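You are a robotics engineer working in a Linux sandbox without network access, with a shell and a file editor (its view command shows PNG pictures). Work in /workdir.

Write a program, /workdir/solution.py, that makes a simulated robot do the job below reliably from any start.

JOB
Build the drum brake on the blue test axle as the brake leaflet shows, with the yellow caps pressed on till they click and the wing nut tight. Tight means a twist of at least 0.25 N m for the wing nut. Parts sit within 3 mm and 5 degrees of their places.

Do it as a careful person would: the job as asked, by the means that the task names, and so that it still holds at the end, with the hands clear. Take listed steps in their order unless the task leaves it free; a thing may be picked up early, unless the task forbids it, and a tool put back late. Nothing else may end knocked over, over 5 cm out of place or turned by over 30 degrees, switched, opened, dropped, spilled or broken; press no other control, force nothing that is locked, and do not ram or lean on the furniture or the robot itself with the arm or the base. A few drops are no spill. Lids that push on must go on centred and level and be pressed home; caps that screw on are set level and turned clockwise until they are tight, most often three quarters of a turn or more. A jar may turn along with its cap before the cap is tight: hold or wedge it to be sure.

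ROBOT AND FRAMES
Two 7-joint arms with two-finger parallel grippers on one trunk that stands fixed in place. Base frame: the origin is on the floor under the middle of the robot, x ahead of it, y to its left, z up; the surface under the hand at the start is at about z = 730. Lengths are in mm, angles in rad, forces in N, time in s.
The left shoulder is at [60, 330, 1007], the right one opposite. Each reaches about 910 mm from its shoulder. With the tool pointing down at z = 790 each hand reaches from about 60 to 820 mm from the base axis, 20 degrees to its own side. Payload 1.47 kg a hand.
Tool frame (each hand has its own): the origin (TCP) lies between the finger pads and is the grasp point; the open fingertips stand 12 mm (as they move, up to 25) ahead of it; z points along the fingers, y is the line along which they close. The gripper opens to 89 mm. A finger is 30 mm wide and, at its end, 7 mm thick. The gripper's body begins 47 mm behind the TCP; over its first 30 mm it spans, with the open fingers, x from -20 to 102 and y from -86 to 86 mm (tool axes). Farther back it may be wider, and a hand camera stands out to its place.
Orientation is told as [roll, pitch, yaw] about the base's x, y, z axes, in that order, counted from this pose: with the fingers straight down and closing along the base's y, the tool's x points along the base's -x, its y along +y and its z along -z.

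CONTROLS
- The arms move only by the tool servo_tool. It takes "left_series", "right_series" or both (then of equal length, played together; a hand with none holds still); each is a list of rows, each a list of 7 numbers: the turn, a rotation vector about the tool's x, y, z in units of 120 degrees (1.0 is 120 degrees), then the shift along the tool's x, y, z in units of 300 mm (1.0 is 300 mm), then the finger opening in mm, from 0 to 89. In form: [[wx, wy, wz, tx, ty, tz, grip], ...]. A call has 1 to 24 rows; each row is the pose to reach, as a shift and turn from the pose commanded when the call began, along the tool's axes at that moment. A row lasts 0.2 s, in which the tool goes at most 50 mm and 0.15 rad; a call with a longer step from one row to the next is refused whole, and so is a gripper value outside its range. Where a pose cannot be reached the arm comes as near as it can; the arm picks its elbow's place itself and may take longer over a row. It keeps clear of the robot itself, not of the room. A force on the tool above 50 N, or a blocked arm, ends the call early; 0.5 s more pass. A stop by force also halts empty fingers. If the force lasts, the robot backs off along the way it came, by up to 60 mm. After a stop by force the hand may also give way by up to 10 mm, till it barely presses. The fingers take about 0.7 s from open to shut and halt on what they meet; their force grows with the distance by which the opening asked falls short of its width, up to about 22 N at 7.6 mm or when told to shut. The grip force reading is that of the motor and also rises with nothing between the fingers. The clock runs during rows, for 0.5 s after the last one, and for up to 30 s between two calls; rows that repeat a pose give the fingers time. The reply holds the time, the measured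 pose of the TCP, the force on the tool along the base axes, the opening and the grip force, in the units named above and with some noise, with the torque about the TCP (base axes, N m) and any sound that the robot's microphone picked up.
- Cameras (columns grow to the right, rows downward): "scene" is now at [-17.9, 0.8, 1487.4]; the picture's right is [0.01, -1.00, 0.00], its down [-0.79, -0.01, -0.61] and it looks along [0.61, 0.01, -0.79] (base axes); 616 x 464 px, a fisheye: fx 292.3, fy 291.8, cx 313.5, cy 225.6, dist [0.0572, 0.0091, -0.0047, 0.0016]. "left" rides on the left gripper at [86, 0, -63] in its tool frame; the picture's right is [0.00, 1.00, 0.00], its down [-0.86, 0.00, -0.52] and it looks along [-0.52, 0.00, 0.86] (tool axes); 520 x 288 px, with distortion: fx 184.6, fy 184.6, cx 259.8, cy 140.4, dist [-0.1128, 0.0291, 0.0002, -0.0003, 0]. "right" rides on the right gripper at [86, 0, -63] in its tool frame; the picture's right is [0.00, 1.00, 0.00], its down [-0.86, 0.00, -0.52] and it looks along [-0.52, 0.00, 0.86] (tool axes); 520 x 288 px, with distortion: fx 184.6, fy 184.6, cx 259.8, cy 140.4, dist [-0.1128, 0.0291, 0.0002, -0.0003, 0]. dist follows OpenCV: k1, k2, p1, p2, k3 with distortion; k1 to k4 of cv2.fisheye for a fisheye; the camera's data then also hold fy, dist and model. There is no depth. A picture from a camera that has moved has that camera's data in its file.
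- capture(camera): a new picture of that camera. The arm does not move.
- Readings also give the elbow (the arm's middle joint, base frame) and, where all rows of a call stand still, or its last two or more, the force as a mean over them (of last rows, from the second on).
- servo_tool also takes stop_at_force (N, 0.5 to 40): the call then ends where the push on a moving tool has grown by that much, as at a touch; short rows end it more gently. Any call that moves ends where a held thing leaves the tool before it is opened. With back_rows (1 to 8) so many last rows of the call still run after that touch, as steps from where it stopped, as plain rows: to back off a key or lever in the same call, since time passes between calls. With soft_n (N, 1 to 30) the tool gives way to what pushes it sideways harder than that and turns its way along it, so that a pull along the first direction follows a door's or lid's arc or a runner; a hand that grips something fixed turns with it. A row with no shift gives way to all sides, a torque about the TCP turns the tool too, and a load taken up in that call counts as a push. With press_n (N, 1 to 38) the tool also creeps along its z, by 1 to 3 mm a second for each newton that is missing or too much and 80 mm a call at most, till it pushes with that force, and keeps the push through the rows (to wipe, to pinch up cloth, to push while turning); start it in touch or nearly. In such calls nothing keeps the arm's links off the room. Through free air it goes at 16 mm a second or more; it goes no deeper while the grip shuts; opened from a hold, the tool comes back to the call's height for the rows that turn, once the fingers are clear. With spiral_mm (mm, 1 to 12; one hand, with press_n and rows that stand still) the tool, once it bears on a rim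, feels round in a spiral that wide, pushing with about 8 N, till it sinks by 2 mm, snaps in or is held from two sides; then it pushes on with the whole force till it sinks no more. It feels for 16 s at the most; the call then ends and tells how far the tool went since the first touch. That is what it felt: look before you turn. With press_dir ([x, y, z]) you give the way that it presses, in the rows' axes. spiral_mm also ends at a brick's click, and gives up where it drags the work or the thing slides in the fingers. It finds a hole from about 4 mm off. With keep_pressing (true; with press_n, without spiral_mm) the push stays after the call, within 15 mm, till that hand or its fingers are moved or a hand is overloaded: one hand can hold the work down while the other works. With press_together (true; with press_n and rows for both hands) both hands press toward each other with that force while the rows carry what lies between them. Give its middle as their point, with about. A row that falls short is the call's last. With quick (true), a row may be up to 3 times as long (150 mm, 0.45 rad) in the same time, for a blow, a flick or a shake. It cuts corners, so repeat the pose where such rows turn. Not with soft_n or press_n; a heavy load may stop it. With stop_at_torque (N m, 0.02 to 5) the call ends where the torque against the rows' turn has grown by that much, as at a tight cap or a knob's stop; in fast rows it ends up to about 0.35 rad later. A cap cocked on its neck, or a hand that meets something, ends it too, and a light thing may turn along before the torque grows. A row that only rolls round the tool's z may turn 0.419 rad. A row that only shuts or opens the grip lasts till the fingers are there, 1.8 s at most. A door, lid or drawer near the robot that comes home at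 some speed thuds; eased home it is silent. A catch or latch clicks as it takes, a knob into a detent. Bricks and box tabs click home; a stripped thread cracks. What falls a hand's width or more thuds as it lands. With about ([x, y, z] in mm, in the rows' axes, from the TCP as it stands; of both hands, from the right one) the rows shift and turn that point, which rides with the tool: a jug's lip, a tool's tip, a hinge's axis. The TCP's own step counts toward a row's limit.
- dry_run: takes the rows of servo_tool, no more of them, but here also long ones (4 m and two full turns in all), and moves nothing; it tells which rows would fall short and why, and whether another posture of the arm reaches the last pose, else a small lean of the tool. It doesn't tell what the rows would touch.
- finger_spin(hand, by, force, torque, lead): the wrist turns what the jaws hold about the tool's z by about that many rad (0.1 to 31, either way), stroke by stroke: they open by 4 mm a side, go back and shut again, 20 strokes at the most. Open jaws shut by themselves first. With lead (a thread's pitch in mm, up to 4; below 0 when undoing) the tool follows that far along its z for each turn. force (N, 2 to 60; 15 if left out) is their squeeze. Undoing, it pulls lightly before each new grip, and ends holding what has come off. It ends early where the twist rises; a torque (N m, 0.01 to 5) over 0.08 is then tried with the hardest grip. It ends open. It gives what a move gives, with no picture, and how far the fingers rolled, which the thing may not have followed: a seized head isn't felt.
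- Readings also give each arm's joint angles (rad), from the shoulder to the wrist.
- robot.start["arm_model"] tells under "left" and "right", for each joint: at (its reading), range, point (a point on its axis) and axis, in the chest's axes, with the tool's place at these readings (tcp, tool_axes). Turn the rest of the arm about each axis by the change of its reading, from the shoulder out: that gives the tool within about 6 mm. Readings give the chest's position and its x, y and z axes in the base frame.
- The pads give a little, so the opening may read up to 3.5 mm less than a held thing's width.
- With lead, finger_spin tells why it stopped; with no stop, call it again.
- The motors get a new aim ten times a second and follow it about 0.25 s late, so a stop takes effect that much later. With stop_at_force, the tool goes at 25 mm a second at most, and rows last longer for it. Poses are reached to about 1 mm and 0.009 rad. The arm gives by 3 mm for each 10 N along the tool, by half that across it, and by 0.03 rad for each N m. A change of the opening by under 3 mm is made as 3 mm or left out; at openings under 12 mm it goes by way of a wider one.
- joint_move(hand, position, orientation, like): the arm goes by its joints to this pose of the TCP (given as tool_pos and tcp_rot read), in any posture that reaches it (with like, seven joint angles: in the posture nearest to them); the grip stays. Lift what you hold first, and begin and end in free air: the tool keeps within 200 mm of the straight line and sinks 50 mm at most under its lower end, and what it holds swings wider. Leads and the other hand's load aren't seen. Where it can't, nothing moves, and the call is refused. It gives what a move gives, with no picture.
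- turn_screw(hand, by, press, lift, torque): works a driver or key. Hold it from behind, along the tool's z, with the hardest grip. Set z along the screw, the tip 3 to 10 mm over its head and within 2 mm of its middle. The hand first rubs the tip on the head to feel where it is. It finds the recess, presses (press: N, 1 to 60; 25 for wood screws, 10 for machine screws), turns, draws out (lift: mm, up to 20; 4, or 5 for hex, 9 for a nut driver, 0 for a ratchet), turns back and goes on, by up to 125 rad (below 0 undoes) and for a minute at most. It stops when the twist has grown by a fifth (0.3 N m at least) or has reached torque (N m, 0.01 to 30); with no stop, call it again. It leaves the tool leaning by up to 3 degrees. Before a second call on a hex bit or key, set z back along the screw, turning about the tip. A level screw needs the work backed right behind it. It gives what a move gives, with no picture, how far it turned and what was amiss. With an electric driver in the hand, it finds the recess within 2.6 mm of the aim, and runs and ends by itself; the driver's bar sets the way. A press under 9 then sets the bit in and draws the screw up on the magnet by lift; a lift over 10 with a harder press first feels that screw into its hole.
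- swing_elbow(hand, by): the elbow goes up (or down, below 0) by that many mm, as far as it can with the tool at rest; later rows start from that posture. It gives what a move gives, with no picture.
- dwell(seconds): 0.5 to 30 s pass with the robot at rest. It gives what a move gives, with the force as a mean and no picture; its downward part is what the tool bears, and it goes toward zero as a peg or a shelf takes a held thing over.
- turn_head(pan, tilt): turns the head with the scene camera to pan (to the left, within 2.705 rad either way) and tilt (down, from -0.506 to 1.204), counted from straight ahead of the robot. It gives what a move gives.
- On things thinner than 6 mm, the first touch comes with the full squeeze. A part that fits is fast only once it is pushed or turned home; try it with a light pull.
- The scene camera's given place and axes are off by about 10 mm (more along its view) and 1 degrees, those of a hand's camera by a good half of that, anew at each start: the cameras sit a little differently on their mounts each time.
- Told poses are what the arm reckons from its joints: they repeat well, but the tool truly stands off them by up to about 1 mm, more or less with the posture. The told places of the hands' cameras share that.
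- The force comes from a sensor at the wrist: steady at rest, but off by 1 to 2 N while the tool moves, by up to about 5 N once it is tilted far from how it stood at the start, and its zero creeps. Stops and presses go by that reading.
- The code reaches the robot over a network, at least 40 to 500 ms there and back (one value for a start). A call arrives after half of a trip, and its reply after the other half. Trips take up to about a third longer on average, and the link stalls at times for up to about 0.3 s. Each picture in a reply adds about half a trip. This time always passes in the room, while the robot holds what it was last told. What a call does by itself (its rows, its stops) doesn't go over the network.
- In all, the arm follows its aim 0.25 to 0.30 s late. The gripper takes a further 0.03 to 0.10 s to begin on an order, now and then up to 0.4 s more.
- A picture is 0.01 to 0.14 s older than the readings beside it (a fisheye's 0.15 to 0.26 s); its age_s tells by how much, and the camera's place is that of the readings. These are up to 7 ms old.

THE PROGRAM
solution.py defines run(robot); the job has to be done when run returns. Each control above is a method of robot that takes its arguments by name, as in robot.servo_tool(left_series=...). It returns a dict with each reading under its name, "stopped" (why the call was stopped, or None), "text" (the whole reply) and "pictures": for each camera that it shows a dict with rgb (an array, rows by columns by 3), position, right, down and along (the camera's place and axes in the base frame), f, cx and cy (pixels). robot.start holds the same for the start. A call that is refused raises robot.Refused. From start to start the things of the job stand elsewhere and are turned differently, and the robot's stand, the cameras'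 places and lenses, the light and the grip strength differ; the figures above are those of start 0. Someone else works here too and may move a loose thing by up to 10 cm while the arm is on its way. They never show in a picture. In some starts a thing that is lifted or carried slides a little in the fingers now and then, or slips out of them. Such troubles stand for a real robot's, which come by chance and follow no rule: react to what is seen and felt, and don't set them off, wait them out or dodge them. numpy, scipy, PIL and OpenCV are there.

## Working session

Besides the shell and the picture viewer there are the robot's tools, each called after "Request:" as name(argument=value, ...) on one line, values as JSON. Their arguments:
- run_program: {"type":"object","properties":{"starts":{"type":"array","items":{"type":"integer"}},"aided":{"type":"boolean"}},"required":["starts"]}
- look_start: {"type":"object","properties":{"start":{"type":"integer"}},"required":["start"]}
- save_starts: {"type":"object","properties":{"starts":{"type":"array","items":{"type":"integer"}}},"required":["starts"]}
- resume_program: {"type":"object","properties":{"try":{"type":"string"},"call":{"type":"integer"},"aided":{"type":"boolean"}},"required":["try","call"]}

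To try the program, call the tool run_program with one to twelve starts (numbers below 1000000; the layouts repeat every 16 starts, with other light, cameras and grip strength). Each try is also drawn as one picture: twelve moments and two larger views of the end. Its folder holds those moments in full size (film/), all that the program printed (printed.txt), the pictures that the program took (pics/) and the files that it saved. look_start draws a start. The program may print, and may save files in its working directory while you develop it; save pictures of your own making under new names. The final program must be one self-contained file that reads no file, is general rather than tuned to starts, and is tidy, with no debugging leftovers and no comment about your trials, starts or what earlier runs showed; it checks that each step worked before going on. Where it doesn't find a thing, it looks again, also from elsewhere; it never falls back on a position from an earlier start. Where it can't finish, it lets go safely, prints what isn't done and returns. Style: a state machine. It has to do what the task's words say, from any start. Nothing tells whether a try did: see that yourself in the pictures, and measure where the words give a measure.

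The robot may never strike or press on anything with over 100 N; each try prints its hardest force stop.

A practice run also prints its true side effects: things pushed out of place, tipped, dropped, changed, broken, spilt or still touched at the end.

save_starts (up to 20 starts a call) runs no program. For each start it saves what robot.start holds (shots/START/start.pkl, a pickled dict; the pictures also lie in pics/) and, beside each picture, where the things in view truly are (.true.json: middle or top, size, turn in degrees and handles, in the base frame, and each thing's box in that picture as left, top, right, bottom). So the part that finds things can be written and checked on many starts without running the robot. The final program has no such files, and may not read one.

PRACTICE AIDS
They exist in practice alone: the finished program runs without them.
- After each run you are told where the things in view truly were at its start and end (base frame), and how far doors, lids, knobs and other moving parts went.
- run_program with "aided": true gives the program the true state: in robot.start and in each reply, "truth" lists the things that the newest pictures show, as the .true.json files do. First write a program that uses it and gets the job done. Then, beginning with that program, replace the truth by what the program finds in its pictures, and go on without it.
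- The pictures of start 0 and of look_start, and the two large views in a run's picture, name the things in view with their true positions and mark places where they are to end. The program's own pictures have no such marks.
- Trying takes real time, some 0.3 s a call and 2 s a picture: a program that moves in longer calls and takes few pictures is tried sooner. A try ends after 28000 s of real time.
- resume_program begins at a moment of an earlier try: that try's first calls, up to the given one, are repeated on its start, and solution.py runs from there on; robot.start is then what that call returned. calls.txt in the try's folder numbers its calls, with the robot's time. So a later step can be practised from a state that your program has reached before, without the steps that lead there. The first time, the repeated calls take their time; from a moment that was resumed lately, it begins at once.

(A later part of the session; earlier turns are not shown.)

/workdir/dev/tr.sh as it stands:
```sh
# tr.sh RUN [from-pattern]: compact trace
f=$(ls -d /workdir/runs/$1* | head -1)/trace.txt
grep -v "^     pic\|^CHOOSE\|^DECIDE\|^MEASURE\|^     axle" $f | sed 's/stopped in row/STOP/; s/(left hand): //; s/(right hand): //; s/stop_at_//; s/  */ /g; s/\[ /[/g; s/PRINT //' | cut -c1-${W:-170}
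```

Request:
run_program(starts=[0,16,33,34,36,37])

```text
start 0: the program ran to its end; ended at 538 s after 378 calls; force stops 0; side effects: none; picture: runs/028_start0/film.png
truly, at the start (base frame, mm): backing plate middle [354.0, 282.0, 749.0], turned 97.0 degrees; brake cam middle [375.0, 116.0, 752.0], turned 75.0 degrees; leading shoe middle [314.0, -53.0, 741.0], turned -180.0 degrees; trailing shoe middle [334.0, -175.0, 741.0], turned -5.0 degrees; return spring middle [528.0, 171.0, 735.0], turned 45.0 degrees; return spring middle [452.0, -276.0, 745.0], turned -153.0 degrees; link plate middle [523.0, -154.0, 749.0], turned -91.0 degrees; axle sleeve middle [590.0, 21.0, 744.0], turned 95.0 degrees; brake drum middle [564.0, 301.0, 756.0], turned -96.0 degrees; axle washer middle [524.0, -91.0, 749.0], turned -91.0 degrees; pin cap middle [674.0, -294.0, 736.0], turned -129.0 degrees; pin cap middle [376.0, -319.0, 736.0], turned 67.0 degrees; wing nut middle [596.0, -311.0, 744.0], turned 92.0 degrees; brake parts board middle [523.0, -179.0, 747.0], turned -91.0 degrees
truly, at the end (base frame, mm): backing plate middle [460.0, 39.0, 779.0], turned -90.0 degrees; brake cam middle [418.0, 49.0, 767.0], turned 89.0 degrees; leading shoe middle [461.0, 20.0, 776.0], turned -89.0 degrees; trailing shoe middle [412.0, -42.0, 748.0], turned 31.0 degrees; return spring middle [528.0, 171.0, 735.0], turned 45.0 degrees; return spring middle [452.0, -276.0, 745.0], turned -153.0 degrees; axle sleeve middle [590.0, 21.0, 744.0], turned 95.0 degrees; brake drum middle [564.0, 301.0, 756.0], turned -96.0 degrees; axle washer middle [524.0, -91.0, 749.0], turned -91.0 degrees; pin cap middle [674.0, -294.0, 736.0], turned -129.0 degrees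; pin cap middle [376.0, -319.0, 736.0], turned 67.0 degrees; wing nut middle [596.0, -311.0, 744.0], turned 92.0 degrees; red tape gun middle [443.0, 492.0, 759.0], turned 5.0 degrees; brown carton right bottom flap middle [335.0, 685.0, 734.0], turned to -0.0 degrees (shut 90.0, open 0.0); brown carton right wall middle [420.0, 685.0, 734.0], turned to 2.0 degrees (shut 90.0, open 0.0); brown carton back bottom flap middle [331.0, 720.0, 741.0], turned to 0.0 degrees (shut 90.0, open 0.0)
truly, parts that move: brown carton right bottom flap turns from 90 (shut) to 0 (open) degrees: -0 at the start, -0 to -0 on the way, -0 at the end; brown carton right wall turns from 90 (shut) to 0 (open) degrees: 2 at the start, 2 to 2 on the way, 2 at the end; brown carton right top flap turns from 90 (shut) to 0 (open) degrees: -0 at the start, -0 to -0 on the way, -0 at the end; brown carton back bottom flap turns from 90 (shut) to 0 (open) degrees: 0 at the start, 0 to 0 on the way, 0 at the end; brown carton back wall turns from 90 (shut) to 0 (open) degrees: 178 at the start, 178 to 178 on the way, 178 at the end
the trailing shoe slipped out
not done: trailing shoe, spring, spring, link, cap, cap, sleeve, drum, washer, nut
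left 10 cpu 115 real 647 09:51

start 16: the program did not end by itself; ended at 137 s after 103 calls; force stops 0; side effects: none; picture: runs/028_start16/film.png
truly, at the start (base frame, mm): backing plate middle [354.0, 282.0, 749.0], turned 97.0 degrees; brake cam middle [375.0, 116.0, 752.0], turned 75.0 degrees; leading shoe middle [314.0, -53.0, 741.0], turned -180.0 degrees; trailing shoe middle [334.0, -175.0, 741.0], turned -5.0 degrees; return spring middle [528.0, 171.0, 735.0], turned 45.0 degrees; return spring middle [452.0, -276.0, 745.0], turned -153.0 degrees; link plate middle [523.0, -154.0, 749.0], turned -91.0 degrees; axle sleeve middle [590.0, 21.0, 744.0], turned 95.0 degrees; brake drum middle [564.0, 301.0, 756.0], turned -96.0 degrees; axle washer middle [524.0, -91.0, 749.0], turned -91.0 degrees; pin cap middle [674.0, -294.0, 736.0], turned -129.0 degrees; pin cap middle [376.0, -319.0, 736.0], turned 67.0 degrees; wing nut middle [596.0, -311.0, 744.0], turned 92.0 degrees; brake parts board middle [523.0, -179.0, 747.0], turned -91.0 degrees
truly, at the end (base frame, mm): backing plate middle [354.0, 282.0, 749.0], turned 97.0 degrees; brake cam middle [375.0, 116.0, 752.0], turned 75.0 degrees; leading shoe middle [314.0, -53.0, 741.0], turned -180.0 degrees; trailing shoe middle [334.0, -175.0, 741.0], turned -5.0 degrees; return spring middle [528.0, 171.0, 735.0], turned 45.0 degrees; return spring middle [452.0, -276.0, 745.0], turned -153.0 degrees; axle sleeve middle [590.0, 21.0, 744.0], turned 95.0 degrees; brake drum middle [564.0, 301.0, 756.0], turned -96.0 degrees; axle washer middle [524.0, -91.0, 749.0], turned -91.0 degrees; pin cap middle [674.0, -294.0, 736.0], turned -129.0 degrees; wing nut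 middle [596.0, -311.0, 744.0], turned 92.0 degrees; brake parts board middle [523.0, -179.0, 747.0], turned -91.0 degrees; brake leaflet middle [769.0, -9.0, 863.0], turned -86.0 degrees; red tape gun middle [443.0, 492.0, 759.0], turned 5.0 degrees; brown carton back bottom flap middle [331.0, 720.0, 741.0], turned to 0.0 degrees (shut 90.0, open 0.0); brown carton back wall middle [420.0, 720.0, 741.0], turned to 178.0 degrees (shut 90.0, open 0.0)
truly, parts that move: brown carton right bottom flap turns from 90 (shut) to 0 (open) degrees: -0 at the start, -0 to -0 on the way, -0 at the end; brown carton right wall turns from 90 (shut) to 0 (open) degrees: 2 at the start, 2 to 2 on the way, 2 at the end; brown carton back bottom flap turns from 90 (shut) to 0 (open) degrees: 0 at the start, 0 to 0 on the way, 0 at the end; brown carton back wall turns from 90 (shut) to 0 (open) degrees: 178 at the start, 178 to 178 on the way, 178 at the end; brown carton right top flap turns from 90 (shut) to 0 (open) degrees: -0 at the start, -0 to -0 on the way, -0 at the end; brown carton back top flap turns from 90 (shut) to 0 (open) degrees: 0 at the start, 0 to 0 on the way, 0 at the end

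start 33: the program ran to its end; ended at 987 s after 717 calls; force stops 1, the hardest at 50 N; side effects: none; picture: runs/028_start33/film.png
truly, at the start (base frame, mm): backing plate middle [285.0, 145.0, 749.0], turned -176.0 degrees; brake cam middle [551.0, 111.0, 752.0], turned 50.0 degrees; leading shoe middle [263.0, -149.0, 741.0], turned 96.0 degrees; trailing shoe middle [271.0, -10.0, 741.0], turned 137.0 degrees; return spring middle [323.0, -319.0, 735.0], turned 112.0 degrees; return spring middle [524.0, -96.0, 735.0], turned -32.0 degrees; link plate middle [467.0, -217.0, 749.0], turned -85.0 degrees; axle sleeve middle [342.0, -228.0, 744.0], turned -160.0 degrees; brake drum middle [458.0, 144.0, 756.0], turned 90.0 degrees; axle washer middle [461.0, -155.0, 749.0], turned -85.0 degrees; pin cap middle [228.0, -260.0, 736.0], turned 130.0 degrees; pin cap middle [512.0, -280.0, 746.0], turned -83.0 degrees; wing nut middle [455.0, 0.0, 750.0], turned -22.0 degrees; brake parts board middle [469.0, -242.0, 747.0], turned -85.0 degrees; brake leaflet middle [721.0, -72.0, 863.0], turned -78.0 degrees
truly, at the end (base frame, mm): backing plate middle [410.0, -10.0, 779.0], turned -90.0 degrees; brake cam middle [369.0, 1.0, 767.0], turned 89.0 degrees; leading shoe middle [411.0, -28.0, 776.0], turned -91.0 degrees; trailing shoe middle [411.0, 31.0, 776.0], turned -91.0 degrees; return spring middle [434.0, 1.0, 785.0], turned 90.0 degrees; return spring middle [389.0, 2.0, 780.0], turned -90.0 degrees; link plate middle [467.0, -217.0, 749.0], turned -85.0 degrees; axle sleeve middle [342.0, -228.0, 744.0], turned -160.0 degrees; brake drum middle [458.0, 144.0, 756.0], turned 90.0 degrees; axle washer middle [461.0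, -155.0, 749.0], turned -85.0 degrees; pin cap middle [228.0, -260.0, 736.0], turned 130.0 degrees; pin cap middle [512.0, -280.0, 746.0], turned -83.0 degrees; wing nut middle [535.0, -28.0, 742.0], turned -22.0 degrees; red tape gun middle [393.0, 442.0, 759.0], turned 5.0 degrees; brown carton right bottom flap middle [285.0, 635.0, 734.0], turned to -0.0 degrees (shut 90.0, open 0.0); brown carton right wall middle [370.0, 635.0, 734.0], turned to 2.0 degrees (shut 90.0, open 0.0)
truly, parts that move: brown carton right bottom flap turns from 90 (shut) to 0 (open) degrees: -0 at the start, -0 to -0 on the way, -0 at the end; brown carton right wall turns from 90 (shut) to 0 (open) degrees: 2 at the start, 2 to 2 on the way, 2 at the end; brown carton right top flap turns from 90 (shut) to 0 (open) degrees: -0 at the start, -0 to -0 on the way, -0 at the end; brown carton back bottom flap turns from 90 (shut) to 0 (open) degrees: 0 at the start, 0 to 0 on the way, 0 at the end; brown carton back wall turns from 90 (shut) to 0 (open) degrees: 178 at the start, 178 to 178 on the way, 178 at the end
pick: out of reach
pick: stopped in row 1 (right hand): the force on the tool passed its limit at 50 N (the readings are from after the stop); the commanded pose is now the measured one
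pick: out of reach
not done: spring, link, cap, cap, sleeve, drum, washer, nut
left 8 cpu 164 real 1003 09:57

start 34: the program ran to its end; ended at 611 s after 394 calls; force stops 0; side effects: none; picture: runs/028_start34/film.png
truly, at the start (base frame, mm): backing plate middle [279.0, 188.0, 749.0], turned 80.0 degrees; brake cam middle [192.0, -69.0, 752.0], turned -92.0 degrees; leading shoe middle [271.0, -321.0, 741.0], turned 145.0 degrees; trailing shoe middle [266.0, 9.0, 741.0], turned -169.0 degrees; return spring middle [260.0, -167.0, 735.0], turned 159.0 degrees; return spring middle [274.0, -89.0, 735.0], turned -156.0 degrees; link plate middle [478.0, -214.0, 749.0], turned -88.0 degrees; axle sleeve middle [406.0, -234.0, 754.0], turned 132.0 degrees; brake drum middle [495.0, 194.0, 756.0], turned -23.0 degrees; axle washer middle [476.0, -151.0, 749.0], turned -88.0 degrees; pin cap middle [416.0, -380.0, 736.0], turned -132.0 degrees; pin cap middle [434.0, -29.0, 744.0], turned -93.0 degrees; wing nut middle [360.0, -320.0, 742.0], turned -123.0 degrees; brake parts board middle [478.0, -239.0, 747.0], turned -88.0 degrees; brake leaflet middle [719.0, -73.0, 863.0], turned -87.0 degrees; red tape gun middle [394.0, 442.0, 759.0], turned 5.0 degrees
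truly, at the end (base frame, mm): backing plate middle [279.0, 188.0, 749.0], turned 80.0 degrees; brake cam middle [192.0, -69.0, 752.0], turned -92.0 degrees; leading shoe middle [271.0, -321.0, 741.0], turned 145.0 degrees; trailing shoe middle [266.0, 9.0, 741.0], turned -169.0 degrees; return spring middle [260.0, -167.0, 735.0], turned 159.0 degrees; return spring middle [274.0, -89.0, 735.0], turned -156.0 degrees; link plate middle [478.0, -214.0, 749.0], turned -88.0 degrees; axle sleeve middle [406.0, -234.0, 754.0], turned 132.0 degrees; brake drum middle [495.0, 194.0, 756.0], turned -23.0 degrees; axle washer middle [476.0, -151.0, 749.0], turned -88.0 degrees; pin cap middle [416.0, -380.0, 736.0], turned -132.0 degrees; pin cap middle [514.0, -35.0, 736.0], turned -93.0 degrees; wing nut middle [360.0, -320.0, 742.0], turned -123.0 degrees; red tape gun middle [394.0, 442.0, 759.0], turned 5.0 degrees; brown carton back bottom flap middle [281.0, 670.0, 741.0], turned to 0.0 degrees (shut 90.0, open 0.0); brown carton back wall middle [370.0, 670.0, 741.0], turned to 178.0 degrees (shut 90.0, open 0.0)
truly, parts that move: brown carton right wall turns from 90 (shut) to 0 (open) degrees: 2 at the start, 2 to 2 on the way, 2 at the end; brown carton back bottom flap turns from 90 (shut) to 0 (open) degrees: 0 at the start, 0 to 0 on the way, 0 at the end; brown carton right top flap turns from 90 (shut) to 0 (open) degrees: -0 at the start, -0 to -0 on the way, -0 at the end; brown carton back wall turns from 90 (shut) to 0 (open) degrees: 178 at the start, 178 to 178 on the way, 178 at the end; brown carton right bottom flap turns from 90 (shut) to 0 (open) degrees: -0 at the start, -0 to -0 on the way, -0 at the end; brown carton back top flap turns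 from 90 (shut) to 0 (open) degrees: 0 at the start, 0 to 0 on the way, 0 at the end
not done: plate, cam, leading shoe, trailing shoe, spring, spring, link, cap, cap, sleeve, drum, washer, nut
left 13 cpu 667 real 1161 10:00

start 36: the program ran to its end; ended at 804 s after 660 calls; force stops 0; side effects: none; picture: runs/028_start36/film.png
truly, at the start (base frame, mm): backing plate middle [447.0, 206.0, 749.0], turned 129.0 degrees; brake cam middle [725.0, -264.0, 762.0], turned 96.0 degrees; leading shoe middle [440.0, -258.0, 741.0], turned 1.0 degrees; trailing shoe middle [475.0, -110.0, 741.0], turned -117.0 degrees; return spring middle [732.0, 74.0, 735.0], turned -2.0 degrees; return spring middle [641.0, -286.0, 745.0], turned -26.0 degrees; link plate middle [660.0, -210.0, 749.0], turned -90.0 degrees; axle sleeve middle [780.0, -295.0, 744.0], turned 173.0 degrees; brake drum middle [682.0, 245.0, 756.0], turned -118.0 degrees; axle washer middle [660.0, -147.0, 749.0], turned -90.0 degrees; pin cap middle [535.0, -370.0, 736.0], turned -33.0 degrees; pin cap middle [519.0, -250.0, 736.0], turned 124.0 degrees; wing nut middle [866.0, -242.0, 742.0], turned -71.0 degrees; brake parts board middle [660.0, -235.0, 747.0], turned -90.0 degrees
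truly, at the end (base frame, mm): backing plate middle [610.0, -11.0, 779.0], turned -90.0 degrees; brake cam middle [569.0, 0.0, 767.0], turned 90.0 degrees; leading shoe middle [612.0, -29.0, 776.0], turned -91.0 degrees; trailing shoe middle [612.0, 29.0, 776.0], turned -90.0 degrees; return spring middle [732.0, 74.0, 735.0], turned -2.0 degrees; return spring middle [641.0, -286.0, 745.0], turned -26.0 degrees; link plate middle [660.0, -210.0, 749.0], turned -90.0 degrees; axle sleeve middle [780.0, -295.0, 744.0], turned 173.0 degrees; brake drum middle [682.0, 245.0, 756.0], turned -118.0 degrees; axle washer middle [660.0, -147.0, 749.0], turned -90.0 degrees; pin cap middle [535.0, -370.0, 736.0], turned -33.0 degrees; pin cap middle [519.0, -250.0, 736.0], turned 124.0 degrees; wing nut middle [866.0, -242.0, 742.0], turned -71.0 degrees; brown carton back bottom flap middle [481.0, 670.0, 741.0], turned to 0.0 degrees (shut 90.0, open 0.0); red tape gun middle [593.0, 442.0, 759.0], turned 5.0 degrees
truly, parts that move: brown carton right bottom flap turns from 90 (shut) to 0 (open) degrees: -0 at the start, -0 to -0 on the way, -0 at the end; brown carton back bottom flap turns from 90 (shut) to 0 (open) degrees: 0 at the start, 0 to 0 on the way, 0 at the end; brown carton right wall turns from 90 (shut) to 0 (open) degrees: 2 at the start, 2 to 2 on the way, 2 at the end; brown carton back wall turns from 90 (shut) to 0 (open) degrees: 178 at the start, 178 to 178 on the way, 178 at the end; brown carton right top flap turns from 90 (shut) to 0 (open) degrees: -0 at the start, -0 to -0 on the way, -0 at the end; light switch rocker turns from -7 (shut) to 7 (open) degrees: 7 at the start, 7 to 7 on the way, 7 at the end
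pick: the fingers stopped at 0.0 mm
measure_seat: out of reach
pick: out of reach
pick: out of reach
pick: out of reach
pick: out of reach
pick: out of reach
pick: out of reach
pick: out of reach
pick: out of reach
pick: out of reach
not done: spring, spring, link, cap, cap, sleeve, drum, washer, nut
left 9 cpu 173 real 865 09:55

start 37: the program did not end by itself; ended at 158 s after 103 calls; force stops 0; side effects: none; picture: runs/028_start37/film.png
truly, at the start (base frame, mm): backing plate middle [370.0, 152.0, 749.0], turned 10.0 degrees; brake cam middle [689.0, -394.0, 752.0], turned 136.0 degrees; leading shoe middle [337.0, -366.0, 741.0], turned 99.0 degrees; trailing shoe middle [373.0, -113.0, 741.0], turned 156.0 degrees; return spring middle [301.0, -175.0, 735.0], turned -87.0 degrees; return spring middle [478.0, -79.0, 743.0], turned 9.0 degrees; link plate middle [513.0, -275.0, 749.0], turned -92.0 degrees; axle sleeve middle [497.0, 27.0, 744.0], turned 101.0 degrees; brake drum middle [541.0, 123.0, 756.0], turned -91.0 degrees; axle washer middle [515.0, -212.0, 749.0], turned -92.0 degrees; pin cap middle [613.0, -55.0, 736.0], turned 118.0 degrees; pin cap middle [310.0, -269.0, 736.0], turned -162.0 degrees; wing nut middle [621.0, -130.0, 742.0], turned 70.0 degrees; brake parts board middle [512.0, -300.0, 747.0], turned -92.0 degrees; red tape gun middle [493.0, 392.0, 759.0], turned 5.0 degrees; brake leaflet middle [827.0, 7.0, 863.0], turned -87.0 degrees
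truly, at the end (base frame, mm): backing plate middle [370.0, 152.0, 749.0], turned 10.0 degrees; brake cam middle [689.0, -394.0, 752.0], turned 136.0 degrees; leading shoe middle [337.0, -366.0, 741.0], turned 99.0 degrees; trailing shoe middle [373.0, -113.0, 741.0], turned 156.0 degrees; return spring middle [301.0, -175.0, 735.0], turned -87.0 degrees; return spring middle [478.0, -79.0, 743.0], turned 9.0 degrees; link plate middle [513.0, -275.0, 749.0], turned -92.0 degrees; axle sleeve middle [497.0, 27.0, 744.0], turned 101.0 degrees; brake drum middle [541.0, 123.0, 756.0], turned -91.0 degrees; axle washer middle [515.0, -212.0, 749.0], turned -92.0 degrees; pin cap middle [613.0, -55.0, 736.0], turned 118.0 degrees; wing nut middle [621.0, -130.0, 742.0], turned 70.0 degrees; brake parts board middle [512.0, -300.0, 747.0], turned -92.0 degrees; red tape gun middle [493.0, 392.0, 759.0], turned 5.0 degrees; brown carton back bottom flap middle [381.0, 620.0, 741.0], turned to 0.0 degrees (shut 90.0, open 0.0); brown carton back wall middle [470.0, 620.0, 741.0], turned to 178.0 degrees (shut 90.0, open 0.0)
truly, parts that move: brown carton right bottom flap turns from 90 (shut) to 0 (open) degrees: -0 at the start, -0 to -0 on the way, -0 at the end; brown carton back bottom flap turns from 90 (shut) to 0 (open) degrees: 0 at the start, 0 to 0 on the way, 0 at the end; brown carton back wall turns from 90 (shut) to 0 (open) degrees: 178 at the start, 178 to 178 on the way, 178 at the end; brown carton right wall turns from 90 (shut) to 0 (open) degrees: 2 at the start, 2 to 2 on the way, 2 at the end; brown carton right top flap turns from 90 (shut) to 0 (open) degrees: -0 at the start, -0 to -0 on the way, -0 at the end
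```

```bash
cd /workdir/runs; cat 028_start16/printed.txt | tail -5; ls 028_start16 028_start37; tail -3 028_start16/trace.txt 028_start37/trace.txt | cut -c1-200; dmesg 2>/dev/null | tail -5; free -m; cd ../dev; sh tr.sh 028_start0 | grep -v "^ #" | sed -n '/INSERT #3/,$p' | head -50
```

```text
028_start16:
calls.txt
film
film.png
pics
printed.txt
solution.py
trace.txt

028_start37:
calls.txt
film
film.png
pics
printed.txt
solution.py
trace.txt
               total        used        free      shared  buff/cache   available
Mem:            3984         332        3629          13         242        3652
Swap:              0           0           0
INSERT #325 t451 cpu100 trailing shoe
LOSE #327 t454 cpu100 trailing shoe
 the trailing shoe slipped out
SEARCH #328 t455 cpu100 trailing shoe
 cloud 2687 [413. -48. 750.] trailing shoe 9146 0.79; trailing shoe 8368 0.50 [432.1 -27.6 764.3][176.2 -14.3 30.7]
INSPECT #340 t470 cpu106 trailing shoe
 near trailing shoe score 9645 match 0.77 moved 2.0 [431.9 -28. 765.8][176.8 -16.5 30.9]
INSPECT #349 t489 cpu108 trailing shoe
 near trailing shoe score 9127 match 0.79 moved 0.5 [431.9 -28. 765.3][176.8 -16.5 30.9]
INSPECT #358 t503 cpu111 trailing shoe
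 near trailing shoe score 9339 match 0.80 moved 0.5 [431.9 -28. 765.6][176.9 -16.5 30.8]
INSPECT #367 t518 cpu113 trailing shoe
 near trailing shoe score 9386 match 0.80 moved 0.2 [431.8 -28.1 765.7][176.8 -16.6 30.9]
GIVE_UP #376 t531 cpu115 trailing shoe
 not done: trailing shoe, spring, spring, link, cap, cap, sleeve, drum, washer, nut
FINISH #376 t531 cpu115 trailing shoetail: option used in invalid context -- 3
```

```bash
cd /workdir/dev; ls; wc -l p*.py x_dev.py; ls /workdir; free -m
```

```text
P0.json
P1.json
P2.json
P3.json
P4.json
P5.json
arm0.py
base.py
c1.py
c2.py
c3.py
c4.py
c5.py
cache_020_start128.pkl
cache_020_start129.pkl
cache_020_start130.pkl
cache_020_start131.pkl
cache_020_start132.pkl
cache_020_start133.pkl
cache_020_start134.pkl
cache_020_start135.pkl
cam.py
crop.py
devfit.py
dv.py
e1.py
e2.py
ed.py
ex1.py
ex10.py
ex11.py
ex12.py
ex13.py
ex2.py
ex3.py
ex4.py
ex5.py
ex6.py
ex7.py
ex8.py
ex9.py
mk.sh
mont.py
p10_geom.py
p20_parts.py
p30_camera.py
p35_base.py
p40_find.py
p50_hand.py
p60_plan.py
p70_job.py
res.py
t1.py
t10.py
t11.py
t12.py
t2.py
t3.py
t4.py
t5.py
t6.py
t7.py
t8.py
t9.py
tones.pkl
tr.sh
x_dev.py
x_resume.py
x_survey.py
   313 p10_geom.py
   161 p20_parts.py
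   241 p30_camera.py
    64 p35_base.py
   310 p40_find.py
   270 p50_hand.py
   161 p60_plan.py
   576 p70_job.py
    76 x_dev.py
  2172 total
__pycache__
dev
pics
runs
shots
solution.py
start0
               total        used        free      shared  buff/cache   available
Mem:            3984         333        3627          13         243        3651
Swap:              0           0           0
```

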